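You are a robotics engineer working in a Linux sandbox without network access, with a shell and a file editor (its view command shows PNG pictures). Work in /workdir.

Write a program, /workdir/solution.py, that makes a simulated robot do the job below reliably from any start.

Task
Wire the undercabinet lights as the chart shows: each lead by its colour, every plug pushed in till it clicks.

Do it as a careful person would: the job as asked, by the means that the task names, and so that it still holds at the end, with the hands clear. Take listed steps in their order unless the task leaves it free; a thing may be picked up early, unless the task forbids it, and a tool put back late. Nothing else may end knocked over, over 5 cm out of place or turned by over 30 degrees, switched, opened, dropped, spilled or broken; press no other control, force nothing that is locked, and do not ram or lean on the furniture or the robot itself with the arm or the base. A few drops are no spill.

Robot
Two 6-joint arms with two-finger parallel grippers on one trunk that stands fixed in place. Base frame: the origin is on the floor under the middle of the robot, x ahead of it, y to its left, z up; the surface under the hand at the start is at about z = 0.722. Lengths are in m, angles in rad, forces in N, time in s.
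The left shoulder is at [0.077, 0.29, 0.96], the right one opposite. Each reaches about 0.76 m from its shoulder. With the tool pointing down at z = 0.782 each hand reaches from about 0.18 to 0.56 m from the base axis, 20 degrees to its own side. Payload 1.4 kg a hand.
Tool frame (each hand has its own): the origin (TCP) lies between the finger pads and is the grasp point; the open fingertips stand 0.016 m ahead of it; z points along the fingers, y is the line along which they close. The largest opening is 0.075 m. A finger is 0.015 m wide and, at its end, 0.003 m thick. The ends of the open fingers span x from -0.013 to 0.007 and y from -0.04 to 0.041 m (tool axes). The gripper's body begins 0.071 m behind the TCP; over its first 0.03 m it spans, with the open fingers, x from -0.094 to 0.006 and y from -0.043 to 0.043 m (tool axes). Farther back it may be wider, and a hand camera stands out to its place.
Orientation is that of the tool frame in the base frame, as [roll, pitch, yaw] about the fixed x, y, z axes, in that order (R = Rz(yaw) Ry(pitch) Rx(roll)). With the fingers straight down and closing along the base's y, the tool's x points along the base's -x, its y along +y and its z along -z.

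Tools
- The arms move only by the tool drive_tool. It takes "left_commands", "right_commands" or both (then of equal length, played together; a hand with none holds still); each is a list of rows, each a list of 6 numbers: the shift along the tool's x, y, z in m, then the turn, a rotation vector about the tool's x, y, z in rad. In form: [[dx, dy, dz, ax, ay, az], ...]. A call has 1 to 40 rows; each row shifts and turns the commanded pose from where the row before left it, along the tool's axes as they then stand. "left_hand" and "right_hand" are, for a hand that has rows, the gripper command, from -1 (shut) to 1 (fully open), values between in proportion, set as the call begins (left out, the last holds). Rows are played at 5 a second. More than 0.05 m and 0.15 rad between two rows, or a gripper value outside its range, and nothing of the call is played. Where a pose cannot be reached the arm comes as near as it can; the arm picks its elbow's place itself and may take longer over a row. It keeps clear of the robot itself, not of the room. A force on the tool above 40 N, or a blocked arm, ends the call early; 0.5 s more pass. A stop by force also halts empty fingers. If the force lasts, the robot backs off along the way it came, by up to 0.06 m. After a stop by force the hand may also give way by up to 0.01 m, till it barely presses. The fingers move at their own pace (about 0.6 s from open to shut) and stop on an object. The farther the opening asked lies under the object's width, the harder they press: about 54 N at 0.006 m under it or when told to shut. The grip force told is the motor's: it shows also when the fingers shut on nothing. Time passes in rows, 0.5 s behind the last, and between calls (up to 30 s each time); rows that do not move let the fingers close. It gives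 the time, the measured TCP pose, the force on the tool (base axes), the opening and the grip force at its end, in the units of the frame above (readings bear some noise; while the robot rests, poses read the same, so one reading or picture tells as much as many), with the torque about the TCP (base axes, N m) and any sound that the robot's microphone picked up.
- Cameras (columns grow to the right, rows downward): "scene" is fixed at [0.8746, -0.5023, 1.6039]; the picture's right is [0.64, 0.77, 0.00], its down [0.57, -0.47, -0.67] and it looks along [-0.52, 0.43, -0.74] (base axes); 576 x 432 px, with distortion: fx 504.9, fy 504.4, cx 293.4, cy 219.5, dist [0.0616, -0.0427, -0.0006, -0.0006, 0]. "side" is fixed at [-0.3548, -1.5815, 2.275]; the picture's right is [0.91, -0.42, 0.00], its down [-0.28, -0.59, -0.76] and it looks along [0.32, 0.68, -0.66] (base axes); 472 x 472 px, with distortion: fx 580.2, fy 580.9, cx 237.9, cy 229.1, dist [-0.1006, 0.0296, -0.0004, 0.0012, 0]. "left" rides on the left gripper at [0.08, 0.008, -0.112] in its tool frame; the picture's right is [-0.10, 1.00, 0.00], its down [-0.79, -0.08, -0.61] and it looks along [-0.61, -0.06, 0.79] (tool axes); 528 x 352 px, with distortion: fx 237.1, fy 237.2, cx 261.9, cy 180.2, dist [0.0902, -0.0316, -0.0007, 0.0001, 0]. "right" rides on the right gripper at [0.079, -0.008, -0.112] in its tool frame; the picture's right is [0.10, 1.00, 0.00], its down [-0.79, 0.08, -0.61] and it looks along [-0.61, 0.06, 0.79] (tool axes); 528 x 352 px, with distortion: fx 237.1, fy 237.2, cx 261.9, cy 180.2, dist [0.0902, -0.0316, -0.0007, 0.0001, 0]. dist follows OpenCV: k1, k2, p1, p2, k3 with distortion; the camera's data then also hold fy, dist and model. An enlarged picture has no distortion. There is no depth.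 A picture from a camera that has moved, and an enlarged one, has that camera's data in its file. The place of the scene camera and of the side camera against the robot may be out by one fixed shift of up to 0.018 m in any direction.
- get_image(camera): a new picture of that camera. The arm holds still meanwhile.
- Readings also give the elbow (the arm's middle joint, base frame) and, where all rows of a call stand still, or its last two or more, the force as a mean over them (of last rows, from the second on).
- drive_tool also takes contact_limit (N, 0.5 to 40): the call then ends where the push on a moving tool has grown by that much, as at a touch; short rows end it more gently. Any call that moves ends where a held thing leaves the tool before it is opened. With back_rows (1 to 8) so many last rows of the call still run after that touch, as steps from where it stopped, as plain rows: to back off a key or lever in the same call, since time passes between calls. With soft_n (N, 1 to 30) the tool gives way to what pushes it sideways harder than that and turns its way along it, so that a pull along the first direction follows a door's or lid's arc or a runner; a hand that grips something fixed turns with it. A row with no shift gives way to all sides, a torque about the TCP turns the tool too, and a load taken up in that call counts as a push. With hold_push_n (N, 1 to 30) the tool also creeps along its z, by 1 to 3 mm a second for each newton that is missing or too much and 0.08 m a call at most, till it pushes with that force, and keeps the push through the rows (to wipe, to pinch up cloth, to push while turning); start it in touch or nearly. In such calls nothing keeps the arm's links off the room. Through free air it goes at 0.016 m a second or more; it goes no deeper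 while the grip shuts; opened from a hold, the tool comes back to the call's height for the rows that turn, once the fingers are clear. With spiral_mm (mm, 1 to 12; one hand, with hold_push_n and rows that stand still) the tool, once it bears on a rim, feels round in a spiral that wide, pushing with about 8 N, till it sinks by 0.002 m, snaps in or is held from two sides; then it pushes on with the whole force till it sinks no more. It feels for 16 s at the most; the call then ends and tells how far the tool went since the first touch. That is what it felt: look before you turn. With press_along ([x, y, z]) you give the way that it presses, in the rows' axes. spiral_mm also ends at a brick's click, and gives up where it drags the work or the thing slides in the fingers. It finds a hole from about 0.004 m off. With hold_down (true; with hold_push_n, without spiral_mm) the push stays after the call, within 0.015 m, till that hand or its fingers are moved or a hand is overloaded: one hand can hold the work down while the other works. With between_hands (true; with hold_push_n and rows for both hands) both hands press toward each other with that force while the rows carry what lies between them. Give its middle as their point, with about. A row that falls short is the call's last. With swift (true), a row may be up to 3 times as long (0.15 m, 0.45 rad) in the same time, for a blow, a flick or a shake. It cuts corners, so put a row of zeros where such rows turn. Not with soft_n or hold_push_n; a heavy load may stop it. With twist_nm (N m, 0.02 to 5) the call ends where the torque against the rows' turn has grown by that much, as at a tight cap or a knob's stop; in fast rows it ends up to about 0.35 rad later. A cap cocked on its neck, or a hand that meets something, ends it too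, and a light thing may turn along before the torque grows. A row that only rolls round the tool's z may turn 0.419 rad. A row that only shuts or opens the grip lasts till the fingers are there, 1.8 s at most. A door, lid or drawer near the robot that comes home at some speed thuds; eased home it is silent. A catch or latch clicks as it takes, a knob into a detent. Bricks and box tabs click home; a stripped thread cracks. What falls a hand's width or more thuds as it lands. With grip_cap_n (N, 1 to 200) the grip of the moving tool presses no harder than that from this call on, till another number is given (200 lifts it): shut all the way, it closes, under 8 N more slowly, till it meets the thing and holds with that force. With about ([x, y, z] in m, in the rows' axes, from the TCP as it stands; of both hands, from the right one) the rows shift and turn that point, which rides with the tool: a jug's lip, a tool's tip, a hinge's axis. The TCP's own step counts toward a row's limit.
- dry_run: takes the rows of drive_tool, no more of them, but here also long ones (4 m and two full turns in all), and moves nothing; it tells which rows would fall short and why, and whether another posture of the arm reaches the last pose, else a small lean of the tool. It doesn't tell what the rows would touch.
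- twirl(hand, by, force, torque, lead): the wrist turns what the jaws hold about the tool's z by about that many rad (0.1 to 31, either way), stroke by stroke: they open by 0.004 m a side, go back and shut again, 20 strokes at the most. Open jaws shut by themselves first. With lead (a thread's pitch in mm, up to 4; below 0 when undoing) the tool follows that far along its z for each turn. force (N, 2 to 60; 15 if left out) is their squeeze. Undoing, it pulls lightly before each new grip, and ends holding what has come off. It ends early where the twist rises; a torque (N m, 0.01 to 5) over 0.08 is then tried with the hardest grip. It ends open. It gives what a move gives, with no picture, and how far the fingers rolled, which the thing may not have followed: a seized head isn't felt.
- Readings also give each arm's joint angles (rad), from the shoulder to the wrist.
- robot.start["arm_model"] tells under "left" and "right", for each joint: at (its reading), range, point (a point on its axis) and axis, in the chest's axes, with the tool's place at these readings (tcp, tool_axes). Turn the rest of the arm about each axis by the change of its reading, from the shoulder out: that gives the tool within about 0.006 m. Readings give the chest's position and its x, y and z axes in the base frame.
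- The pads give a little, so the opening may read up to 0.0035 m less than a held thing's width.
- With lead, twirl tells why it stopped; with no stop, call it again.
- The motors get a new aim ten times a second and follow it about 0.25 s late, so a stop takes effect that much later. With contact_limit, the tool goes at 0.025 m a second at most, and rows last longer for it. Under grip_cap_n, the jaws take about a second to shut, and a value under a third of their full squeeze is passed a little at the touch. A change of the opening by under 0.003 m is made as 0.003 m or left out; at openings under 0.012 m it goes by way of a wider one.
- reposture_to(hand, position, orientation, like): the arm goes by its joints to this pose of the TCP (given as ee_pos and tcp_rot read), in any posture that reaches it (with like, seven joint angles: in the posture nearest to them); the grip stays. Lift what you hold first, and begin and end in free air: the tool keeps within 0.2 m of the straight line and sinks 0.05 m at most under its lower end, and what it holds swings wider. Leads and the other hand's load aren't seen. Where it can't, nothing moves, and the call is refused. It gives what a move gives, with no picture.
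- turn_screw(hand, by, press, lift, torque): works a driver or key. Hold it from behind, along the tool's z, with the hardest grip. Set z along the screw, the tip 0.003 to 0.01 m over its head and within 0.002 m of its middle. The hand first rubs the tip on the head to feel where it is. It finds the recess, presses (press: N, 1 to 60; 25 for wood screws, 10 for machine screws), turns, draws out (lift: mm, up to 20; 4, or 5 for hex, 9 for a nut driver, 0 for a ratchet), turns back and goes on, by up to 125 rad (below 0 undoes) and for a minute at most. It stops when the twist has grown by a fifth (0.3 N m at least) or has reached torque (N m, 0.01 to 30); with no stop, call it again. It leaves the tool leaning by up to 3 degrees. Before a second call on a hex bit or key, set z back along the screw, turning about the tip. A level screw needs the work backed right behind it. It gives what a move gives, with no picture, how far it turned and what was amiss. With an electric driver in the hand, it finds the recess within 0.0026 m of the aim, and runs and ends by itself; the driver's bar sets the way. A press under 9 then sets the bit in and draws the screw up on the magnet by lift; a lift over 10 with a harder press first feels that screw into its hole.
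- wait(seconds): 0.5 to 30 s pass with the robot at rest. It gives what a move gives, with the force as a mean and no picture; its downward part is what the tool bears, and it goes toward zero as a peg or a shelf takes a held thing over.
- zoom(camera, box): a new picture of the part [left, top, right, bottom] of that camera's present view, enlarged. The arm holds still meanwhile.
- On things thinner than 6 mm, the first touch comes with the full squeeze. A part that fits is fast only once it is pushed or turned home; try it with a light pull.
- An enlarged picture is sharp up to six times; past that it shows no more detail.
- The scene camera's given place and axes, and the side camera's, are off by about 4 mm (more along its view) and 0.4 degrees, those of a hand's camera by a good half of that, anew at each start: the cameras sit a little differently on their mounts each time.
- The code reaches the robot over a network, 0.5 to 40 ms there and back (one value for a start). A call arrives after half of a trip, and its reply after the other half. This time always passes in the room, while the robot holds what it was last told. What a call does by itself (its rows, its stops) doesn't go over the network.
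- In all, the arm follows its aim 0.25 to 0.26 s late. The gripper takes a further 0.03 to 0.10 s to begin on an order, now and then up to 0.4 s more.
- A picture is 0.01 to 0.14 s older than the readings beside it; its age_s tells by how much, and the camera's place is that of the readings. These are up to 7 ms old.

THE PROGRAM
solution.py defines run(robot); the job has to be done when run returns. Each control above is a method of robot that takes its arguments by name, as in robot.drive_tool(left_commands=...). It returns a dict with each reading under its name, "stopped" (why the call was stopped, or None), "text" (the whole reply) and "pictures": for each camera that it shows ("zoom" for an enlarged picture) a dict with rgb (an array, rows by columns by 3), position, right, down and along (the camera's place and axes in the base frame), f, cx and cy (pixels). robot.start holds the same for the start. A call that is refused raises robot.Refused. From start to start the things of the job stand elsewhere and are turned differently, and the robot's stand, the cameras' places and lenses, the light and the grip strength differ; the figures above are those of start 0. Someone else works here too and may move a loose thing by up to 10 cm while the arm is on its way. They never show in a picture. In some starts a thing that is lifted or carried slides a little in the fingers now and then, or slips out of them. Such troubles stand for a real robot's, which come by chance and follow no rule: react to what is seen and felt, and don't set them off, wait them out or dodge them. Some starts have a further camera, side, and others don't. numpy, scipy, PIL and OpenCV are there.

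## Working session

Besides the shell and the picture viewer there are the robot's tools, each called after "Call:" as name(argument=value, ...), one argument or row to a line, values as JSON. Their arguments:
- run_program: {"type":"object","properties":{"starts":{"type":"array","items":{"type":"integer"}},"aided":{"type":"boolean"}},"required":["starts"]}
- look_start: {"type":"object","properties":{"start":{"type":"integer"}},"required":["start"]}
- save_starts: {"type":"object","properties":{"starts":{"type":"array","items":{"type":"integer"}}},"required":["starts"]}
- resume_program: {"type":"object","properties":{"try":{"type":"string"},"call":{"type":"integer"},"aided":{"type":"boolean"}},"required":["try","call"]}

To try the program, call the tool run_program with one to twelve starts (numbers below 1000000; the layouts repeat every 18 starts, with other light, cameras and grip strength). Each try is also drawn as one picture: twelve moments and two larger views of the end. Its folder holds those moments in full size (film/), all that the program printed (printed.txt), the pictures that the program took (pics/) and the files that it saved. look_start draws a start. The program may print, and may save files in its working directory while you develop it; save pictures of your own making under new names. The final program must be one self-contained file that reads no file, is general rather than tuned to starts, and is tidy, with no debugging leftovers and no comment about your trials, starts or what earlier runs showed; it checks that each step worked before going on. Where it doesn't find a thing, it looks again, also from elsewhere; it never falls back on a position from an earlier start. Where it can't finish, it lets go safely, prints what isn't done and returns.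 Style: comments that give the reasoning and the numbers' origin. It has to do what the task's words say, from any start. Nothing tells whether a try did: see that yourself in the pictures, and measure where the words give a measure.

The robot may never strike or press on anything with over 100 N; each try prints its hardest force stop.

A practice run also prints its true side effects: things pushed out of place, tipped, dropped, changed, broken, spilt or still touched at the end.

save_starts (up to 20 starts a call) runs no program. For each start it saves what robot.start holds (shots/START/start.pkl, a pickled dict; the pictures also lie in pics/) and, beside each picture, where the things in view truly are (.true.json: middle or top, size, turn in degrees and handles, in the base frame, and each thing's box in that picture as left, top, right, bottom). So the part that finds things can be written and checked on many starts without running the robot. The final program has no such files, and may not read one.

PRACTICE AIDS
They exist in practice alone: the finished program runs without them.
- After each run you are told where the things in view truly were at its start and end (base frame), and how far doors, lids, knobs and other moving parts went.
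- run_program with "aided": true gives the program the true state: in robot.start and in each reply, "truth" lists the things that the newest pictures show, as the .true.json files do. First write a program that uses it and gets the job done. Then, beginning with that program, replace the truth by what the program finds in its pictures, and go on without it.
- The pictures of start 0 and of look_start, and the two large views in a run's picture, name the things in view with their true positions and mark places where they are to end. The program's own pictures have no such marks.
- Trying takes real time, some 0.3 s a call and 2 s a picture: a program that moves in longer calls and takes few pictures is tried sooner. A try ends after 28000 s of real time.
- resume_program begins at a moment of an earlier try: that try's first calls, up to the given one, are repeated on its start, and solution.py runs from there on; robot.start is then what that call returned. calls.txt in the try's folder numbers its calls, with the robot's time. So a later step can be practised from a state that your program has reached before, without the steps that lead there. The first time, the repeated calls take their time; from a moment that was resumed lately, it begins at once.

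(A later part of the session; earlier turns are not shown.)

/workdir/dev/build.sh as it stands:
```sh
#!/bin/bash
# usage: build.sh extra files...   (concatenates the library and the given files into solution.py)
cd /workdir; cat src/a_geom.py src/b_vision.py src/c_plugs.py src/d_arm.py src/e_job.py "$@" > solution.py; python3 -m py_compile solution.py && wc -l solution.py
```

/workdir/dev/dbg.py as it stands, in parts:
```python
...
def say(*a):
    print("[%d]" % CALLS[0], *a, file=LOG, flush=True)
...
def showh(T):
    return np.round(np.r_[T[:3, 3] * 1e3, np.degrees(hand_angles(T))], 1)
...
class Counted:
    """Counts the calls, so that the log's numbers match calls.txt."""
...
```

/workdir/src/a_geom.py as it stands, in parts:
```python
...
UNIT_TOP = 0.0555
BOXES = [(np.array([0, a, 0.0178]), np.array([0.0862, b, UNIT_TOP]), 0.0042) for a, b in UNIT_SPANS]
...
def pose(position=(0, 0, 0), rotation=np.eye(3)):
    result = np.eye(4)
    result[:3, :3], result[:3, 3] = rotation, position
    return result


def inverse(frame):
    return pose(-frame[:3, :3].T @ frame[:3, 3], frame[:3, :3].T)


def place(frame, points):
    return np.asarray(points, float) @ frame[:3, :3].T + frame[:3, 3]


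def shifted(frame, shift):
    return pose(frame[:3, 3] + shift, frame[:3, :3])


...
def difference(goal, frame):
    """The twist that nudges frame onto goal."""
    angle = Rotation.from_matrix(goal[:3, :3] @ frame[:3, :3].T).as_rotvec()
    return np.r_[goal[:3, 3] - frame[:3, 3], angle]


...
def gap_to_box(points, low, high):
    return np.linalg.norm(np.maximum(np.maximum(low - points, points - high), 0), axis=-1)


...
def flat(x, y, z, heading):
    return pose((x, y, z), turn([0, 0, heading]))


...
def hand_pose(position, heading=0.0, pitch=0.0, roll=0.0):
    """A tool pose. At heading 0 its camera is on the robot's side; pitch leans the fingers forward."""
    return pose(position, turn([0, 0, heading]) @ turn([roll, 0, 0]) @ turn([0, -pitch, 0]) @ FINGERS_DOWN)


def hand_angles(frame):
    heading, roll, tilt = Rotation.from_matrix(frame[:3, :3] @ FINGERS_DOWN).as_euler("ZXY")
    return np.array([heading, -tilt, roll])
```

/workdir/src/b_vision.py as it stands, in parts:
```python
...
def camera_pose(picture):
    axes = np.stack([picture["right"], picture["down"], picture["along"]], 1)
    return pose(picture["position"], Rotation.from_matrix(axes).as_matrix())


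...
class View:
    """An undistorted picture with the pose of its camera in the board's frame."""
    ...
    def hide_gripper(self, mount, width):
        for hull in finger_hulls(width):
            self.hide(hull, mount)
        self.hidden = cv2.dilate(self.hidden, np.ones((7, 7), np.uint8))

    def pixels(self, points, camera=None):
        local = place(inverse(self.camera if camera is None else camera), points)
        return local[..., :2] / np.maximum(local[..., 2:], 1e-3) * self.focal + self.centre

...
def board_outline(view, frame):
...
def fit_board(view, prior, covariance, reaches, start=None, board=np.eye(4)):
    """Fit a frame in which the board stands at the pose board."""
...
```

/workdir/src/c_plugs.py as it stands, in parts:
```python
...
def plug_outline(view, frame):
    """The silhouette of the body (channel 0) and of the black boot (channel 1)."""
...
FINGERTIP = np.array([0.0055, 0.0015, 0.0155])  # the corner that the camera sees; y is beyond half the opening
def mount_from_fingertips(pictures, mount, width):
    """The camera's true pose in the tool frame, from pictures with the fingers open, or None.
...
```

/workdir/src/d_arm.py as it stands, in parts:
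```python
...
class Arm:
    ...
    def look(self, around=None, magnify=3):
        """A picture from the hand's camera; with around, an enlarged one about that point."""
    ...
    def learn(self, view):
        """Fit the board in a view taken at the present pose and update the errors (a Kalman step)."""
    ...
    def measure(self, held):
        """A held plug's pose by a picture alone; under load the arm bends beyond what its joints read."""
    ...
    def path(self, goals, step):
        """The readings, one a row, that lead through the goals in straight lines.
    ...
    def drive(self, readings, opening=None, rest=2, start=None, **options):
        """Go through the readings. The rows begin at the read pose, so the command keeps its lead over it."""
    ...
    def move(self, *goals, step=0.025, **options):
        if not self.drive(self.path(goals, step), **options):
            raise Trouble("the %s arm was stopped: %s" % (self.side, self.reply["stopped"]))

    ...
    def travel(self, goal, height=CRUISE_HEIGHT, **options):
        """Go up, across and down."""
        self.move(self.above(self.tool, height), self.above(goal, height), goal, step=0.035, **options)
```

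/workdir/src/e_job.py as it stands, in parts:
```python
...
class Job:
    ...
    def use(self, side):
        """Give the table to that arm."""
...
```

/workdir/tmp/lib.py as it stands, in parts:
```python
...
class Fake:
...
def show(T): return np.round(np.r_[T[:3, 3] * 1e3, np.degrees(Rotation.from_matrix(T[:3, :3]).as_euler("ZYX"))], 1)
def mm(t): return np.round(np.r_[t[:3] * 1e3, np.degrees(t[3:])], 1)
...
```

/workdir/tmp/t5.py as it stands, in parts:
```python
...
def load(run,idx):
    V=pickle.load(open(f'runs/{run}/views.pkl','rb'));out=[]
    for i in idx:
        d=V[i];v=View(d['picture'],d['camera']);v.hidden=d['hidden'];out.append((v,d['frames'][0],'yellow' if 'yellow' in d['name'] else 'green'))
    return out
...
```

View /workdir/tmp/m.jpg

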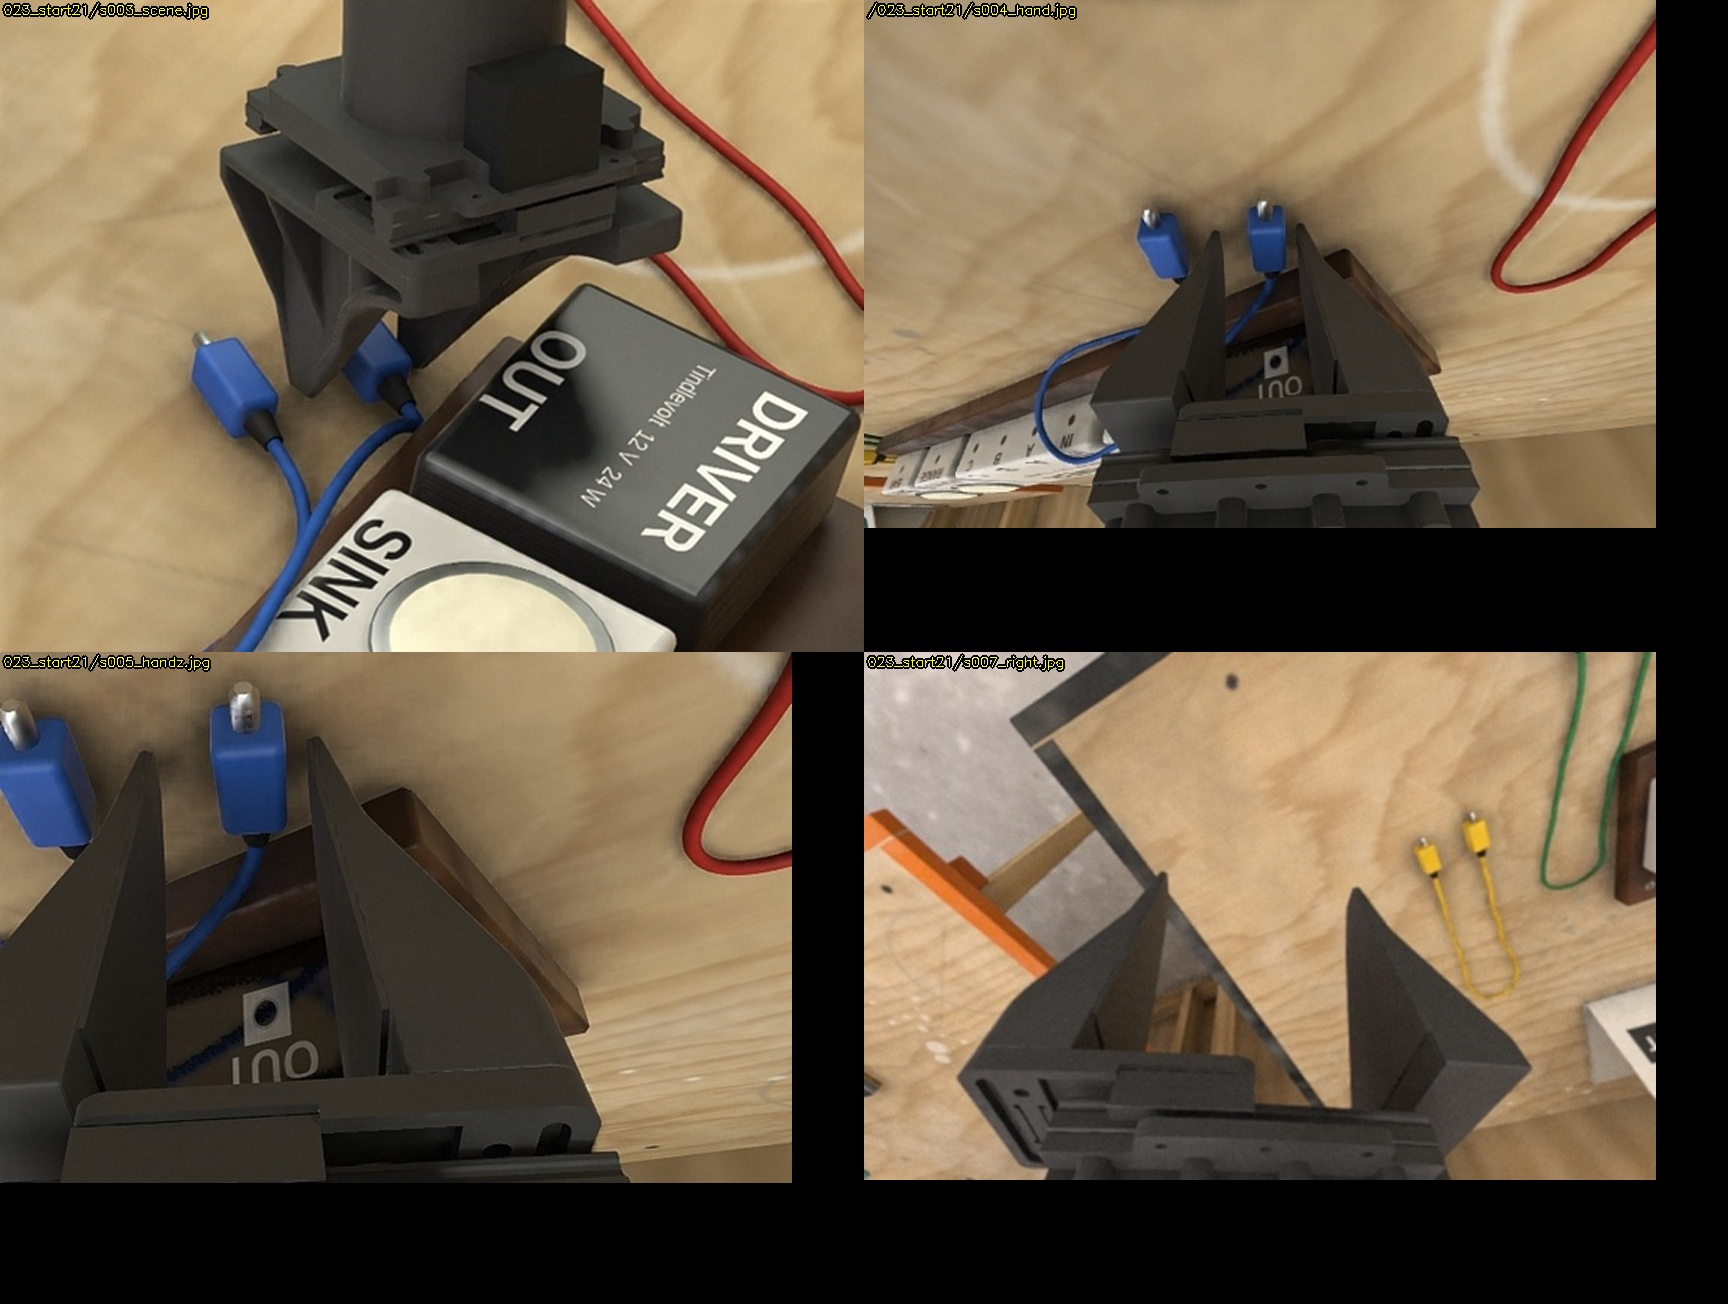

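```bash
cd /workdir && cat tmp/lib.py && cat > tmp/t30.py <<'EOF'
import pickle, sys
sys.path.insert(0,'/workdir'); 
import os; os.chdir('/workdir/tmp')
exec(open('/workdir/tmp/lib.py').read())
o = pickle.load(open('/workdir/runs/023_start21/hand.pkl','rb'))
pic = o['pictures']['left']
d = pickle.load(open('/workdir/runs/021_start21/v025_spot.pkl','rb'))
board = flat(0.4293,0.1046,0.722,math.radians(0.4))
read = inverse(board) @ pose(o['left_ee_pos'], Rotation.from_euler('xyz', o['left_tcp_rot']).as_matrix())
given = inverse(board) @ camera_pose(pic)
mount = pose(d['mount'][:3,3], read[:3,:3].T@given[:3,:3])
tool25 = d['camera'] @ inverse(d['mount'])
print('tool at 25', showh(tool25), 'read now', showh(read))
guess = tool25 @ pose((0,0,0.045)); guess = shifted(guess,(0,0,0.016))
view = View(pic, guess@mount); view.hide_gripper(mount, 0.032)
about = pose(guess[:3,3])
best=None
for dz in (0,-0.005,-0.01):
  fit = fit_board(view, about, np.diag([0.01]*3+[0.03]*3)**2, (12,8,5,3,2), shifted(about,(0,0,-dz)), inverse(about))
  tool = about @ inverse(fit.frame) @ guess
  print(fit.count, fit.share, showh(tool))
edge = np.array([(0.0012, y, UNIT_TOP-0.0012) for y in np.arange(0.2,0.285,0.007)])
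print((place(inverse(tool), edge)*1e3).round(1))
print('tips', place(tool, [(x,y,0.016) for x in (0.007,-0.013) for y in (-0.019,0.019)]).round(4))
EOF
python3 tmp/t30.py
```

```text
import pickle,time,sys,glob
say=keep=lambda *a,**k:None
for f in ('a_geom','b_vision','c_plugs','d_arm'): exec(open(f'/workdir/src/{f}.py').read())
np.set_printoptions(precision=4,suppress=True,linewidth=200)
class Fake:
    def __init__(s,n): s.start=pickle.load(open(f'/workdir/shots/{n}/start.pkl','rb'))
def show(T): return np.round(np.r_[T[:3, 3] * 1e3, np.degrees(Rotation.from_matrix(T[:3, :3]).as_euler("ZYX"))], 1)
def mm(t): return np.round(np.r_[t[:3] * 1e3, np.degrees(t[3:])], 1)
def loadv(f):
    d=pickle.load(open(f,'rb'));p=d['picture'];p['rgb']=cv2.imdecode(np.frombuffer(p['png'],np.uint8),1)
    v=View(p,d['camera']);v.mount=d['mount'];v.width=d['width'];v.frames=d['frames'];v.picture=p;return v
def over(v,f,c,k=3,half=(75,95)):
    tint = np.maximum(v.rgb @ np.float32(OPPONENTS[c]), 0) / (v.rgb.max(2) + 15) * 3
    dark = -np.sqrt(v.rgb.max(2) + 8) / 3
    o=plug_outline(v,f);found,e,ac=find_edges(v,plug_channels(v,c),o,f,2.5);px=v.pixels(place(f,o[:,:3]))
    c0=v.pixels(f[:3,3]).astype(int);x0,y0=max(0,c0[0]-half[0]),max(0,c0[1]-half[1])
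    im=cv2.resize(v.rgb[y0:y0+2*half[1],x0:x0+2*half[0],::-1].clip(0,255)*1.2,None,fx=k,fy=k,interpolation=cv2.INTER_CUBIC).clip(0,255).astype(np.uint8).copy()
    for p,q,fo in zip(px,e,found):
        cv2.circle(im,tuple(((p-[x0,y0]+.5)*k-.5).round().astype(int).tolist()),1,(255,0,255),-1)
        if fo: cv2.circle(im,tuple(((q-[x0,y0]+.5)*k-.5).round().astype(int).tolist()),1,(255,255,0),-1)
    return im
sys.path.insert(0,'/workdir/tmp');from mont import montTraceback (most recent call last):
  File "/workdir/tmp/t30.py", line 9, in <module>
    read = inverse(board) @ pose(o['left_ee_pos'], Rotation.from_euler('xyz', o['left_tcp_rot']).as_matrix())
                                 ~^^^^^^^^^^^^^^^
KeyError: 'left_ee_pos'
```

```bash
cd /workdir && python3 - <<'EOF'
s=open('tmp/t30.py').read()
s=s.replace("o['left_ee_pos']","[0.3777, 0.3702, 0.7371]").replace("o['left_tcp_rot']","[-3.087, 0.321, 2.624]")
s=s.replace("o = pickle","showh=lambda T: np.round(np.r_[T[:3, 3] * 1e3, np.degrees(hand_angles(T))], 1)\no = pickle",1)
open('tmp/t30.py','w').write(s)
EOF
python3 tmp/t30.py
```

```text
tool at 25 [-67.4 277.3  65.4 -30.8  16.   -0.2] read now [-49.7 266.   15.1 -31.   18.4  -3. ]
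225 0.6736526946107785 [-59.5 268.2  25.  -29.9  16.2  -0.7]
222 0.6626865671641791 [-59.1 268.3  24.5 -29.9  16.3  -0.7]
223 0.6656716417910448 [-58.4 268.2  24.1 -30.   16.2  -0.9]
[[-90.6 -29.7  -4.6]
 [-87.3 -23.6  -5.7]
 [-83.9 -17.6  -6.8]
 [-80.6 -11.5  -7.8]
 [-77.3  -5.4  -8.9]
 [-73.9   0.6 -10. ]
 [-70.6   6.7 -11. ]
 [-67.3  12.7 -12.1]
 [-63.9  18.8 -13.2]
 [-60.6  24.9 -14.3]
 [-57.2  30.9 -15.3]
 [-53.9  37.  -16.4]
 [-50.6  43.  -17.5]]
tips [[-0.07    0.2526  0.0071]
 [-0.051   0.2855  0.0065]
 [-0.0533  0.2431  0.0127]
 [-0.0343  0.276   0.0121]]
```

```bash
cd /workdir && cat > dev/probe.py <<'EOF'

def run(robot):
    robot = Counted(robot)
    job = Job(robot)
    job.use("left")
    arm = job.arm
    out = []
    for heading, pitch, x, opening in ((0, 0, -0.022, 0.013), (0, 0, -0.035, 0.013), (0, -0.15, -0.045, 0.013), (0, -0.3, -0.055, 0.013), (0, -0.45, -0.06, 0.013),
                                       (0, 0, -0.035, 0.032), (-0.5, 0, -0.04, 0.032), (0.5, 0, -0.04, 0.032), (-0.5, -0.2, -0.055, 0.032), (-1.0, 0, -0.045, 0.032), (-1.0, -0.2, -0.055, 0.032), (-1.5, 0, -0.04, 0.032)):
        try:
            start = hand_pose((x, 0.03, 0.1), heading, pitch)
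            arm.travel(start, opening=opening)
            arm.learn(arm.look())
            # quick way down to where the largest hull would touch
            big = [(x_, y_ * (opening / 2 + t), z_) for f, b, t, z_ in np.linspace((0.007, -0.015, 0.006, 0.018), (0.008, -0.1, 0.04, -0.035), 12) for x_ in np.linspace(f, b, 9) for y_ in np.linspace(-1, 1, 9)]
            z = 0.1
            while z > 0.022 and gap_to_box(place(hand_pose((x, 0.03, z), heading, pitch), big), *BOXES[0][:2]).min() > 0.002:
                z -= 0.001
            arm.move(hand_pose((x, 0.03, z + 0.006), heading, pitch))
            arm.move(hand_pose((x, 0.03, z + 0.003), heading, pitch))
            arm.move(hand_pose((x, 0.03, z), heading, pitch))
            base = arm.force[2]
            fs = []
            while z > 0.02:
                z -= 0.002
                if not arm.drive([shifted(arm.read, (0, 0, -0.002))], rest=2): break
                fs.append(round(arm.force[2] - base, 1))
                if arm.force[2] - base > 7: break
            tool = arm.measure(np.eye(4))
            edge = place(inverse(tool), [(0.0012, y, UNIT_TOP - 0.0012) for y in tool[1, 3] + np.array([-0.06, 0, 0.06])])
            say("PROBE", heading, pitch, x, opening, showh(tool), fs, (edge * 1e3).round(1).tolist())
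            out.append((heading, pitch, x, opening, tool, fs))
            arm.move(shifted(arm.tool, (-0.005, 0, 0.04)))
        except Trouble as t:
            say("TROUBLE", t)
    pickle.dump(out, open("probe.pkl", "wb"))
EOF
dev/build.sh dev/dbg.py dev/probe.py
```

```text
1723 solution.py
```

Call:
run_program(
  starts=[0],
  aided=true,
)

```text
start 0: the program ran to its end; ended at 316 s after 268 calls; force stops 0; side effects: none; picture: runs/024_start0/film.png
truly, at the start (base frame, m): red lead middle [0.502, 0.394, 0.725]; red plug middle [0.41, 0.488, 0.729], turned -126.0 degrees; red plug middle [0.385, 0.454, 0.729], turned -126.0 degrees; blue lead middle [0.363, 0.403, 0.73]; blue plug middle [0.234, 0.381, 0.729], turned -70.0 degrees; blue plug middle [0.248, 0.341, 0.729], turned -70.0 degrees; green lead middle [0.39, -0.284, 0.725]; green plug middle [0.258, -0.258, 0.729], turned -68.0 degrees; green plug middle [0.274, -0.297, 0.729], turned -68.0 degrees; yellow lead middle [0.353, -0.467, 0.725]; yellow plug middle [0.237, -0.405, 0.729], turned -109.0 degrees; yellow plug middle [0.223, -0.445, 0.729], turned -109.0 degrees
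truly, at the end (base frame, m): red lead middle [0.502, 0.394, 0.725]; red plug middle [0.41, 0.488, 0.729], turned -126.0 degrees; red plug middle [0.385, 0.454, 0.729], turned -126.0 degrees; blue lead middle [0.363, 0.403, 0.73]; blue plug middle [0.234, 0.381, 0.729], turned -70.0 degrees; blue plug middle [0.248, 0.341, 0.729], turned -70.0 degrees; green lead middle [0.39, -0.284, 0.725]; green plug middle [0.258, -0.258, 0.729], turned -68.0 degrees; green plug middle [0.274, -0.297, 0.729], turned -68.0 degrees; yellow lead middle [0.353, -0.467, 0.725]; yellow plug middle [0.237, -0.405, 0.729], turned -109.0 degrees; yellow plug middle [0.223, -0.445, 0.729], turned -109.0 degrees; wiring chart middle [0.743, -0.064, 0.855], turned -91.0 degrees
```

```bash
cd /workdir && grep -v "learn " runs/024_start0/log.txt
```

```text
[0] board [424.4  -1.5 722.    2.    0.    0. ]
[5] mount [ 1.  -1.3 -5.1  0.   0.   0. ]
[33] PROBE 0 0 -0.022 0.013 [-24.2  30.6  51.7   0.2  -0.2  -0. ] [np.float64(-0.5), np.float64(0.8), np.float64(-0.1), np.float64(0.8), np.float64(-0.3), np.float64(1.0), np.float64(-1.4), np.float64(1.9), np.float64(5.0), np.float64(6.1), np.float64(6.3), np.float64(9.3)] [[-25.2, -60.1, -2.7], [-25.4, -0.1, -2.7], [-25.5, 59.9, -2.8]]
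[57] PROBE 0 0 -0.035 0.013 [-42.4  30.5  33.3   0.   -1.5  -0.3] [np.float64(-0.4), np.float64(-1.4), np.float64(-2.0), np.float64(-1.3), np.float64(-0.1), np.float64(-0.8), np.float64(-1.1), np.float64(-0.1), np.float64(0.5), np.float64(-0.6), np.float64(-1.1), np.float64(3.5), np.float64(2.5), np.float64(4.1), np.float64(5.8), np.float64(7.0), np.float64(7.7)] [[-43.0, -60.1, -21.8], [-43.0, -0.1, -22.1], [-43.0, 59.9, -22.5]]
[80] PROBE 0 -0.15 -0.045 0.013 [-47.5  30.8  36.9  -0.1  -9.1  -0.1] [np.float64(-0.7), np.float64(0.6), np.float64(0.2), np.float64(-0.3), np.float64(0.1), np.float64(0.6), np.float64(0.6), np.float64(0.7), np.float64(0.3), np.float64(1.6), np.float64(0.8), np.float64(0.9), np.float64(-0.2), np.float64(3.8), np.float64(6.0), np.float64(7.5)] [[-45.5, -60.0, -24.7], [-45.4, 0.0, -24.9], [-45.2, 60.0, -25.0]]
[102] PROBE 0 -0.3 -0.055 0.013 [-55.1  30.   40.6  -0.1 -16.8  -0.4] [np.float64(0.3), np.float64(0.5), np.float64(0.0), np.float64(0.5), np.float64(1.5), np.float64(2.5), np.float64(1.4), np.float64(1.3), np.float64(2.1), np.float64(1.5), np.float64(0.9), np.float64(1.9), np.float64(1.6), np.float64(4.4), np.float64(7.7)] [[-50.1, -60.0, -29.1], [-49.9, 0.0, -29.4], [-49.7, 60.0, -29.8]]
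[103] TROUBLE a place is out of the left arm's reach
[126] PROBE 0 0 -0.035 0.032 [-41.1  30.   34.4  -0.1  -1.4  -0.2] [np.float64(-0.6), np.float64(-0.9), np.float64(-0.3), np.float64(-0.4), np.float64(0.5), np.float64(0.0), np.float64(0.0), np.float64(-0.5), np.float64(-0.1), np.float64(0.6), np.float64(0.4), np.float64(0.3), np.float64(3.3), np.float64(3.8), np.float64(4.9), np.float64(6.9), np.float64(7.6)] [[-42.0, -60.0, -20.7], [-41.8, 0.0, -20.9], [-41.7, 60.0, -21.1]]
[148] PROBE -0.5 0 -0.04 0.032 [-42.   31.4  40.2 -29.   -0.6   0.1] [np.float64(0.7), np.float64(1.2), np.float64(1.2), np.float64(0.7), np.float64(1.9), np.float64(1.4), np.float64(2.3), np.float64(0.4), np.float64(0.8), np.float64(2.0), np.float64(3.0), np.float64(4.8), np.float64(6.2), np.float64(6.6), np.float64(7.7)] [[-66.7, -31.5, -14.8], [-37.6, 21.0, -14.4], [-8.6, 73.4, -14.0]]
[170] PROBE 0.5 0 -0.04 0.032 [-42.3  29.   40.8  28.8  -0.9   0.2] [np.float64(1.1), np.float64(0.2), np.float64(0.6), np.float64(1.1), np.float64(0.2), np.float64(-0.2), np.float64(1.0), np.float64(0.3), np.float64(0.3), np.float64(0.4), np.float64(-0.1), np.float64(1.8), np.float64(4.1), np.float64(6.2), np.float64(7.7)] [[-9.0, -73.5, -13.9], [-37.9, -20.9, -14.1], [-66.8, 31.6, -14.4]]
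[193] PROBE -0.5 -0.2 -0.055 0.032 [-55.5  31.4  38.7 -29.3 -11.6   0.3] [np.float64(1.0), np.float64(1.0), np.float64(0.3), np.float64(0.5), np.float64(1.0), np.float64(1.4), np.float64(0.4), np.float64(0.4), np.float64(0.8), np.float64(1.3), np.float64(0.7), np.float64(1.9), np.float64(2.0), np.float64(5.0), np.float64(5.9), np.float64(8.5)] [[-74.0, -24.6, -31.3], [-45.3, 27.8, -25.1], [-16.7, 80.1, -18.9]]
[219] PROBE -1.0 0 -0.045 0.032 [-48.2  30.8  29.7 -57.6  -1.   -0.2] [np.float64(0.1), np.float64(-0.5), np.float64(0.8), np.float64(0.3), np.float64(1.0), np.float64(0.8), np.float64(-0.3), np.float64(1.3), np.float64(1.1), np.float64(0.4), np.float64(0.0), np.float64(0.5), np.float64(0.8), np.float64(0.5), np.float64(1.7), np.float64(4.2), np.float64(5.5), np.float64(5.7), np.float64(8.0)] [[-76.7, 9.4, -26.0], [-26.1, 41.6, -25.2], [24.6, 73.8, -24.4]]
[244] PROBE -1.0 -0.2 -0.055 0.032 [-55.4  30.9  34.1 -57.3 -11.8   0.3] [np.float64(0.9), np.float64(0.0), np.float64(0.8), np.float64(-0.5), np.float64(0.5), np.float64(0.9), np.float64(0.2), np.float64(1.5), np.float64(1.1), np.float64(0.8), np.float64(1.8), np.float64(1.1), np.float64(0.0), np.float64(1.1), np.float64(1.6), np.float64(4.2), np.float64(6.0), np.float64(8.4)] [[-75.3, 15.3, -36.2], [-25.9, 47.7, -25.8], [23.4, 80.2, -15.3]]
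[267] PROBE -1.5 0 -0.04 0.032 [-41.3  31.6  19.5 -85.9   0.1  -0.1] [np.float64(0.1), np.float64(0.9), np.float64(1.2), np.float64(0.9), np.float64(1.4), np.float64(1.0), np.float64(1.5), np.float64(1.0), np.float64(1.2), np.float64(1.9), np.float64(1.4), np.float64(2.5), np.float64(0.2), np.float64(0.6), np.float64(0.9), np.float64(1.8)] [[-62.9, 38.1, -34.8], [-3.1, 42.4, -34.9], [56.8, 46.6, -35.0]]
```

```bash
cd /workdir && cat > dev/peek3.py <<'EOF'

def run(robot):
    print(robot.start["text"])
EOF
dev/build.sh dev/dbg.py dev/peek3.py
```

```text
1690 solution.py
```

Call:
resume_program(
  try="021_start21",
  call=26,
)

```text
start 21: the program ran to its end; ended at 43 s after 0 calls; force stops 0; side effects: none; picture: runs/025_start21/film.png
truly, at the start (base frame, m): red lead middle [0.408, 0.5, 0.725]; red plug middle [0.302, 0.578, 0.729], turned -117.0 degrees; red plug middle [0.283, 0.541, 0.729], turned -117.0 degrees; blue lead middle [0.412, 0.251, 0.749]; blue plug middle [0.38, 0.374, 0.729], turned -121.0 degrees; blue plug middle [0.358, 0.338, 0.729], turned -121.0 degrees; green lead middle [0.423, -0.199, 0.725]; green plug middle [0.293, -0.166, 0.729], turned -86.0 degrees; green plug middle [0.296, -0.208, 0.729], turned -86.0 degrees; yellow lead middle [0.554, -0.298, 0.725]; yellow plug middle [0.423, -0.286, 0.729], turned -86.0 degrees; yellow plug middle [0.426, -0.328, 0.729], turned -86.0 degrees
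truly, at the end (base frame, m): red lead middle [0.408, 0.5, 0.725]; red plug middle [0.302, 0.578, 0.729], turned -117.0 degrees; red plug middle [0.283, 0.541, 0.729], turned -117.0 degrees; blue lead middle [0.412, 0.251, 0.749]; blue plug middle [0.38, 0.374, 0.729], turned -121.0 degrees; blue plug middle [0.358, 0.338, 0.729], turned -121.0 degrees; green lead middle [0.423, -0.199, 0.725]; green plug middle [0.293, -0.166, 0.729], turned -86.0 degrees; green plug middle [0.296, -0.208, 0.729], turned -86.0 degrees; yellow lead middle [0.554, -0.298, 0.725]; yellow plug middle [0.423, -0.286, 0.729], turned -86.0 degrees; yellow plug middle [0.426, -0.328, 0.729], turned -86.0 degrees
time_s: 42.8
left_ee_pos: [0.3806, 0.3709, 0.7493]
left_tcp_rot: [-3.096, 0.33, 2.606]
left_contact_force: [2.1, 1.7, 1.1]
left_mean force: [-1.22, 0.39, 1.33]
left_wrist_torque: [0.08, 0.04, -0.04]
left_width: 0.0319
left_gripper_force: 0.1
left_joint angles: [-0.26, 0.518, 0.0, 2.182, 0.237, 1.306, -0.777]
left_elbow: [0.2061, 0.3391, 1.1891]
right_ee_pos: [0.2892, -0.4499, 0.9301]
right_tcp_rot: [-3.135, 0.0, 2.634]
right_contact_force: [-0.1, 0.1, 0.5]
right_mean force: [0.01, 0.16, -0.05]
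right_wrist_torque: [-0.02, 0.04, -0.03]
right_width: 0.0749
right_gripper_force: 0.0
right_joint angles: [-0.565, 0.19, 0.0, 1.815, 1.136, 1.578, -0.058]
right_elbow: [0.119, -0.338, 1.219]
left joints allow a turn about the tool's z of: [1.222, -2.967]
chest position: [-0.0001, 0.0001, 0.9599]
chest axes: [[1.0, 0.0, 0.0], [0.0, 1.0, 0.0], [0.0, 0.0, 1.0]]
```

Call:
resume_program(
  try="021_start21",
  call=27,
)

```text
start 21: the program ran to its end; ended at 44 s after 0 calls; force stops 0; side effects: none; picture: runs/026_start21/film.png
truly, at the start (base frame, m): red lead middle [0.408, 0.5, 0.725]; red plug middle [0.302, 0.578, 0.729], turned -117.0 degrees; red plug middle [0.283, 0.541, 0.729], turned -117.0 degrees; blue lead middle [0.412, 0.251, 0.749]; blue plug middle [0.38, 0.374, 0.729], turned -121.0 degrees; blue plug middle [0.358, 0.338, 0.729], turned -121.0 degrees; green lead middle [0.423, -0.199, 0.725]; green plug middle [0.293, -0.166, 0.729], turned -86.0 degrees; green plug middle [0.296, -0.208, 0.729], turned -86.0 degrees; yellow lead middle [0.554, -0.298, 0.725]; yellow plug middle [0.423, -0.286, 0.729], turned -86.0 degrees; yellow plug middle [0.426, -0.328, 0.729], turned -86.0 degrees
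truly, at the end (base frame, m): red lead middle [0.408, 0.5, 0.725]; blue lead middle [0.412, 0.251, 0.749]; blue plug middle [0.38, 0.374, 0.729], turned -121.0 degrees; blue plug middle [0.358, 0.338, 0.729], turned -121.0 degrees; green lead middle [0.423, -0.199, 0.725]; green plug middle [0.293, -0.166, 0.729], turned -86.0 degrees; green plug middle [0.296, -0.208, 0.729], turned -86.0 degrees; yellow lead middle [0.554, -0.298, 0.725]; yellow plug middle [0.423, -0.286, 0.729], turned -86.0 degrees; yellow plug middle [0.426, -0.328, 0.729], turned -86.0 degrees
time_s: 43.9
left_ee_pos: [0.3777, 0.3702, 0.7371]
left_tcp_rot: [-3.087, 0.321, 2.624]
left_contact_force: [-3.3, 0.4, 17.0]
left_wrist_torque: [0.25, -0.06, -0.08]
left_width: 0.0317
left_gripper_force: 0.1
left_joint angles: [-0.26, 0.557, 0.0, 2.189, 0.202, 1.307, -0.763]
left_elbow: [0.2139, 0.3409, 1.1841]
right_ee_pos: [0.2892, -0.4495, 0.9303]
right_tcp_rot: [-3.135, 0.001, 2.634]
right_contact_force: [-0.3, -0.1, 0.0]
right_wrist_torque: [-0.03, 0.03, -0.02]
right_width: 0.0749
right_gripper_force: 0.0
right_joint angles: [-0.565, 0.19, 0.0, 1.815, 1.136, 1.578, -0.058]
right_elbow: [0.119, -0.338, 1.219]
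left joints allow a turn about the tool's z of: [1.222, -2.967]
chest position: [-0.0003, -0.0001, 0.9599]
chest axes: [[1.0, 0.0, 0.0003], [0.0, 1.0, 0.0002], [-0.0003, -0.0002, 1.0]]
```

Call:
resume_program(
  try="021_start21",
  call=24,
)

```text
start 21: the program ran to its end; ended at 41 s after 0 calls; force stops 0; side effects: none; picture: runs/027_start21/film.png
truly, at the start (base frame, m): red lead middle [0.408, 0.5, 0.725]; red plug middle [0.302, 0.578, 0.729], turned -117.0 degrees; red plug middle [0.283, 0.541, 0.729], turned -117.0 degrees; blue lead middle [0.412, 0.251, 0.749]; blue plug middle [0.38, 0.374, 0.729], turned -121.0 degrees; blue plug middle [0.358, 0.338, 0.729], turned -121.0 degrees; green lead middle [0.423, -0.199, 0.725]; green plug middle [0.293, -0.166, 0.729], turned -86.0 degrees; green plug middle [0.296, -0.208, 0.729], turned -86.0 degrees; yellow lead middle [0.554, -0.298, 0.725]; yellow plug middle [0.423, -0.286, 0.729], turned -86.0 degrees; yellow plug middle [0.426, -0.328, 0.729], turned -86.0 degrees
truly, at the end (base frame, m): red lead middle [0.408, 0.5, 0.725]; red plug middle [0.302, 0.578, 0.729], turned -117.0 degrees; red plug middle [0.283, 0.541, 0.729], turned -117.0 degrees; blue lead middle [0.412, 0.251, 0.749]; blue plug middle [0.38, 0.374, 0.729], turned -121.0 degrees; blue plug middle [0.358, 0.338, 0.729], turned -121.0 degrees; green lead middle [0.423, -0.199, 0.725]; green plug middle [0.293, -0.166, 0.729], turned -86.0 degrees; green plug middle [0.296, -0.208, 0.729], turned -86.0 degrees; yellow lead middle [0.554, -0.298, 0.725]; yellow plug middle [0.423, -0.286, 0.729], turned -86.0 degrees; yellow plug middle [0.426, -0.328, 0.729], turned -86.0 degrees
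time_s: 41.1
left_ee_pos: [0.3675, 0.376, 0.7807]
left_tcp_rot: [-3.091, 0.295, 2.617]
left_contact_force: [1.2, 0.8, 2.2]
left_mean force: [-0.1, -0.1, 1.68]
left_wrist_torque: [0.06, 0.05, 0.01]
left_width: 0.0319
left_gripper_force: 0.1
left_joint angles: [-0.276, 0.412, 0.0, 2.175, 0.384, 1.325, -0.787]
left_elbow: [0.1811, 0.3341, 1.2021]
right_ee_pos: [0.2892, -0.4499, 0.9301]
right_tcp_rot: [-3.135, 0.0, 2.634]
right_contact_force: [-0.1, 0.1, 0.5]
right_mean force: [0.0, 0.17, -0.05]
right_wrist_torque: [-0.02, 0.04, -0.03]
right_width: 0.0749
right_gripper_force: 0.0
right_joint angles: [-0.565, 0.19, 0.0, 1.815, 1.136, 1.578, -0.058]
right_elbow: [0.119, -0.338, 1.219]
left joints allow a turn about the tool's z of: [1.222, -2.967]
chest position: [-0.0001, 0.0001, 0.9599]
chest axes: [[1.0, 0.0, 0.0], [0.0, 1.0, 0.0], [0.0, 0.0, 1.0]]
```

```bash
cd /workdir && cat >> tmp/t30.py <<'EOF'
z = pickle.load(open('/workdir/runs/023_start21/scenezoom.pkl','rb'))
v = View(z, camera_pose(z))
f = fit_board(v, board, np.diag([0.02,0.02,0.02,0.005,0.005,0.01])**2, (40,25,15,8,5,3))
print(f.count, f.share, show(f.frame))
v.camera = inverse(f.frame) @ v.camera
im = cv2.resize(v.rgb[...,::-1].astype(np.uint8), None, fx=2.5, fy=2.5, interpolation=cv2.INTER_CUBIC)
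im = np.clip(255*(im/255.)**0.7,0,255).astype(np.uint8)
def dots(P,c,r=2):
    for q in v.pixels(P): cv2.circle(im, tuple(np.round((q+.5)*2.5-.5).astype(int).tolist()), r, c, -1)
dots(board_outline(v,np.eye(4))[:,:3],(0,0,255),1)
for sgn in (-1,1):
    dots(place(tool,[(x,sgn*0.0175,0.016) for x in np.linspace(0.006,-0.008,6)]),(0,255,0))
    dots(place(tool,[(-0.008-0.92*d,sgn*0.0175,0.016-d) for d in np.linspace(0,0.06,12)]),(0,255,255))
P=flat(-0.0498,0.2693,0.007,math.radians(149.3))
dots(place(P,plug_outline(v,P)[:,:3]),(255,0,255),1)
cv2.imwrite('/workdir/tmp/m.jpg',im)
EOF
python3 tmp/t30.py | tail -1
```

```text
89 0.6402877697841727 [434.7 106.3 730.7  -0.    0.2   0.2]
```

View /workdir/tmp/m.jpg

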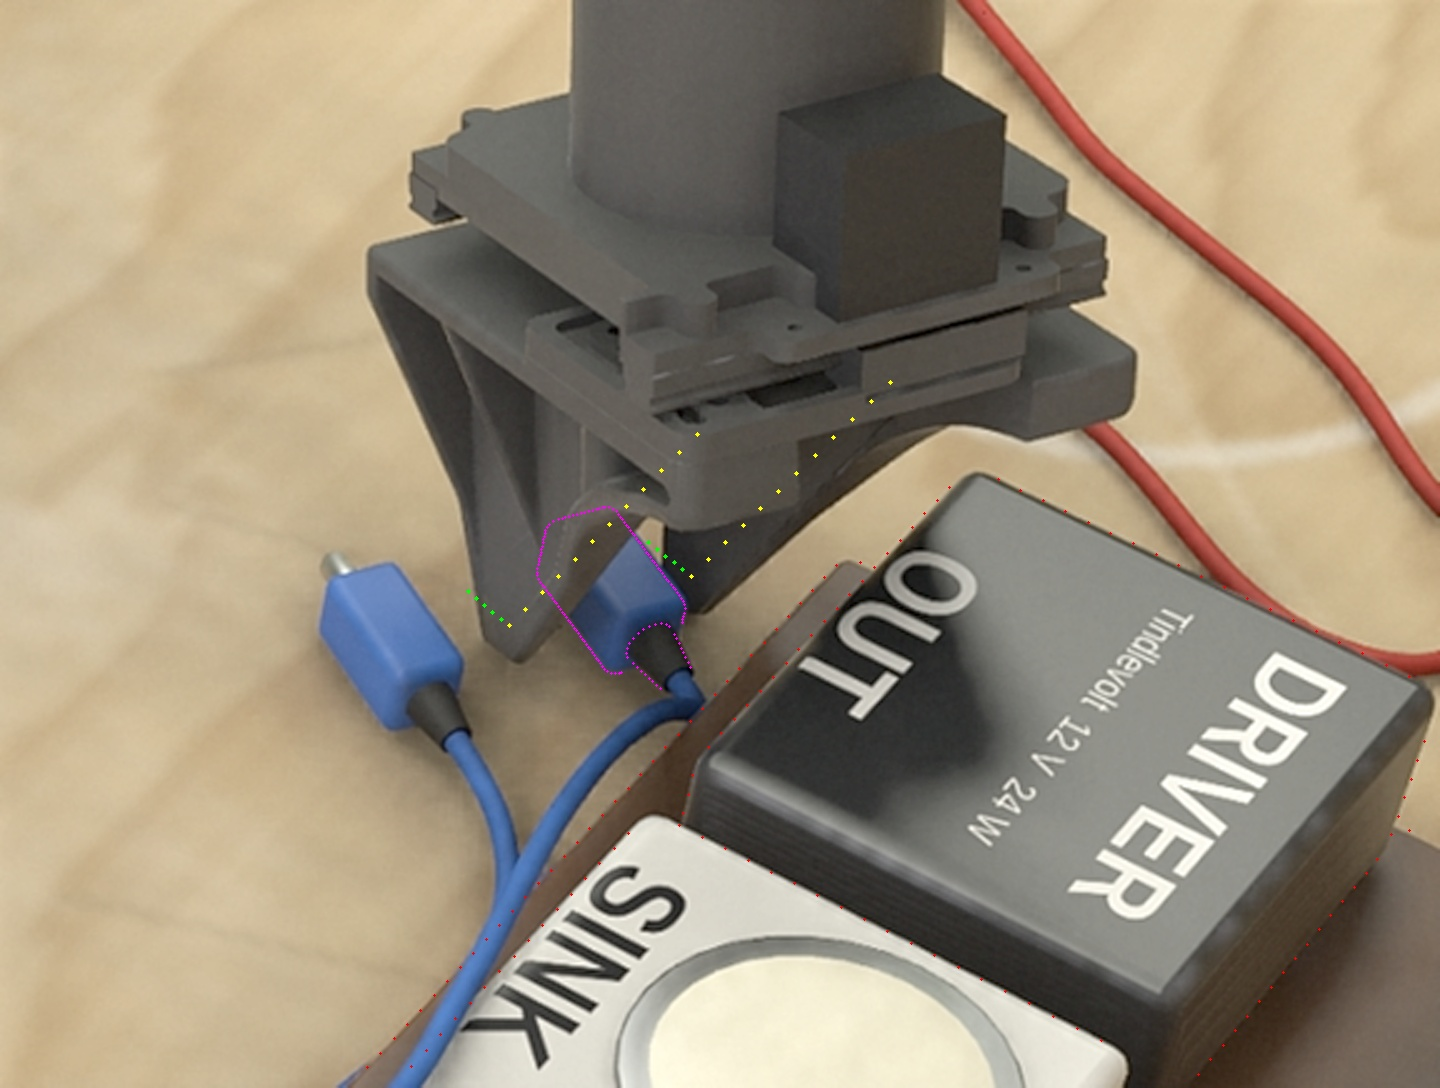

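```bash
cd /workdir && ls runs/021_start21/pics | head -20; grep -h mount runs/0{16,17,18,21}_start*/log.txt | head -0; for f in runs/0{16,17,18,21}_start*/log.txt; do echo $f $(grep -h mount $f); done
```

```text
000_left.json
000_left.png
000_right.json
000_right.png
000_scene.json
000_scene.png
000_side.json
000_side.png
004_left.json
004_left.png
006_left.json
006_left.png
009_left.json
009_left.png
011_left.json
011_left.png
014_left.json
014_left.png
016_left.json
016_left.png
runs/016_start0/log.txt [5] mount [ 1. -1.3 -5.1 0. 0. 0. ] [289] mount [-3.5 2.2 3.3 0. 0. 0. ]
runs/016_start17/log.txt [5] mount [-2.8 -0.3 -0.5 0. 0. 0. ] [369] mount [-0.2 -0.4 1.7 0. 0. 0. ]
runs/017_start3/log.txt [5] mount [ 0. -1.9 1.7 0. 0. 0. ] [347] mount [-2.2 1.9 -0.3 0. 0. 0. ]
runs/017_start4/log.txt [5] mount [-4.5 2. 2. 0. 0. 0. ] [256] mount [ 0.5 -0.1 -1.8 0. 0. 0. ]
runs/017_start5/log.txt [5] mount [-1.4 1.7 5.4 0. 0. 0. ] [248] mount [-1.5 2.3 1.4 0. 0. 0. ]
runs/017_start6/log.txt [5] mount [-4.4 -3.2 1.8 0. 0. 0. ] [242] mount [-2.5 1.1 1.3 0. 0. 0. ]
runs/018_start1/log.txt [5] mount [ 0.5 -3.2 4.9 0. 0. 0. ] [52] mount [ 2.6 1. -0. 0. 0. 0. ]
runs/018_start13/log.txt [5] mount [-0.8 -1.1 -0.2 0. 0. 0. ] [54] mount [-0.8 1.8 1.5 0. 0. 0. ]
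runs/018_start16/log.txt [5] mount [-1.9 1.4 -1.3 0. 0. 0. ] [50] mount [-2.7 0.8 4.5 0. 0. 0. ]
runs/018_start2/log.txt [5] mount [0.3 0.1 2.7 0. 0. 0. ] [50] mount [-1.9 0.1 4.6 0. 0. 0. ]
runs/018_start21/log.txt [5] mount [-4.7 -2.6 7.9 0. 0. 0. ] [56] mount [-0.2 -0.4 4.4 0. 0. 0. ]
runs/018_start23/log.txt [5] mount [ 1.2 -1.3 -0.3 0. 0. 0. ] [53] mount [ 1.7 0.6 -0.3 0. 0. 0. ]
runs/018_start26/log.txt [5] mount [ 1.6 -0.5 -0.1 0. 0. 0. ] [53] mount [ 1.3 -1.4 1.4 0. 0. 0. ]
runs/018_start3/log.txt [5] mount [ 0. -1.9 1.7 0. 0. 0. ] [53] mount [-2.2 1.8 -0.3 0. 0. 0. ]
runs/018_start5/log.txt [5] mount [-1.4 1.7 5.4 0. 0. 0. ] [53] mount [-1.5 2.3 1.4 0. 0. 0. ]
runs/018_start7/log.txt [5] mount [-0.6 -0.4 4.5 0. 0. 0. ] [50] mount [-3.8 -1.7 8.3 0. 0. 0. ]
runs/018_start8/log.txt [5] mount [ 0.3 0.4 -0.1 0. 0. 0. ] [55] mount [ 0.1 -1.6 -0.7 0. 0. 0. ]
runs/018_start9/log.txt [5] mount [-1.8 -1.6 1.5 0. 0. 0. ] [51] mount [-1.1 1.5 -1. 0. 0. 0. ]
runs/021_start1/log.txt [5] mount [ 0.5 -3.2 5. 0. 0. 0. ] [50] mount [ 2.7 1. -0.1 0. 0. 0. ]
runs/021_start10/log.txt [5] mount [-2.4 1.1 2.7 0. 0. 0. ] [50] mount [-2.8 -0.7 1.5 0. 0. 0. ]
runs/021_start13/log.txt [5] mount [-0.8 -1.1 -0.2 0. 0. 0. ] [54] mount [-0.7 1.8 1.5 0. 0. 0. ]
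runs/021_start16/log.txt [5] mount [-2. 1.4 -1.2 0. 0. 0. ] [50] mount [-2.7 0.8 4.5 0. 0. 0. ]
runs/021_start2/log.txt [5] mount [0.3 0.1 2.7 0. 0. 0. ] [52] mount [-1.9 0.1 4.6 0. 0. 0. ]
runs/021_start21/log.txt [5] mount [-4.6 -2.6 7.8 0. 0. 0. ] [45] mount [-0.2 -0.4 4.4 0. 0. 0. ]
runs/021_start3/log.txt [5] mount [ 0. -1.9 1.7 0. 0. 0. ] [51] mount [-2.2 1.8 -0.2 0. 0. 0. ]
runs/021_start5/log.txt [5] mount [-1.4 1.6 5.2 0. 0. 0. ] [54] mount [-1.5 2.3 1.4 0. 0. 0. ]
runs/021_start6/log.txt [5] mount [-4.4 -3.2 1.8 0. 0. 0. ] [51] mount [-2.4 1.1 1.3 0. 0. 0. ]
runs/021_start7/log.txt [5] mount [-0.6 -0.4 4.5 0. 0. 0. ] [50] mount [-3.8 -1.7 8.3 0. 0. 0. ]
runs/021_start8/log.txt [5] mount [ 0.3 0.4 -0.2 0. 0. 0. ] [54] mount [ 0.1 -1.6 -0.5 0. 0. 0. ]
runs/021_start9/log.txt [5] mount [-1.8 -1.6 1.4 0. 0. 0. ] [51] mount [-1. 1.5 -1.2 0. 0. 0. ]
```

```bash
cd /workdir && cat > tmp/t31.py <<'EOF'
import json
exec(open('/workdir/tmp/lib.py').read())
def load(p):
    d=json.load(open(p+'.json')); d['rgb']=cv2.imread(p+'.png')[...,::-1].copy(); return d
R='/workdir/runs/021_start21/pics/'
print(json.load(open(R+'004_left.json')))
F=Fake(21); st=F.start
pics=[st['pictures']['left'],load(R+'004_left'),load(R+'006_left')]
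for p in pics[1:]:
    for k in ('f','fy','cx','cy','dist'): p[k]=pics[0][k]
read=pose(st['left_ee_pos'],Rotation.from_euler('xyz',st['left_tcp_rot']).as_matrix())
mount=inverse(read)@camera_pose(pics[0])
print(mount, st['left_width'], {k:pics[0][k] for k in ('f','fy','cx','cy','dist')})
m=mount_from_fingertips(pics,mount,0.075); print(mm(difference(m,mount)))
vs=[View(p,mount) for p in pics]
b=np.max([v.rgb for v in vs],0)
k=4
im=cv2.resize(b[100:260,140:400,::-1].astype(np.uint8),None,fx=k,fy=k,interpolation=cv2.INTER_CUBIC)
tips = np.array([FINGERTIP * [1, sign, 1] + [0, sign * 0.075 / 2, 0] for sign in (-1, 1)])
for mo,c in ((mount,(0,0,255)),(m,(0,255,0))):
    for q in vs[0].pixels(tips,mo): cv2.circle(im,tuple(np.round((q-[140,100]+.5)*k-.5).astype(int).tolist()),2,c,-1)
cv2.imwrite('/workdir/tmp/m.jpg',im)
EOF
python3 tmp/t31.py
```

```text
{'position': [0.2095, 0.4017, 1.0327], 'right': [-0.2092, 0.9779, 0.0054], 'down': [0.7795, 0.1633, 0.6047], 'along': [0.5904, 0.1307, -0.7964], 'f': 237.1, 'cx': 261.9, 'cy': 180.2, 'fy': 237.2, 'dist': [0.0902, -0.0316, -0.0007, 0.0001, 0], 'model': 'radial', 'age_s': 0.019}
[[-0.0976 -0.7874 -0.6087  0.0803]
 [ 0.9952 -0.0782 -0.0584  0.0072]
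 [-0.0016 -0.6115  0.7912 -0.1122]
 [ 0.      0.      0.      1.    ]] 0.0749 {'f': 237.1, 'fy': 237.2, 'cx': 261.9, 'cy': 180.2, 'dist': array([ 0.0902, -0.0316, -0.0007,  0.0001,  0.    ])}
[-4.5 -2.6  7.6  0.   0.   0. ]
```

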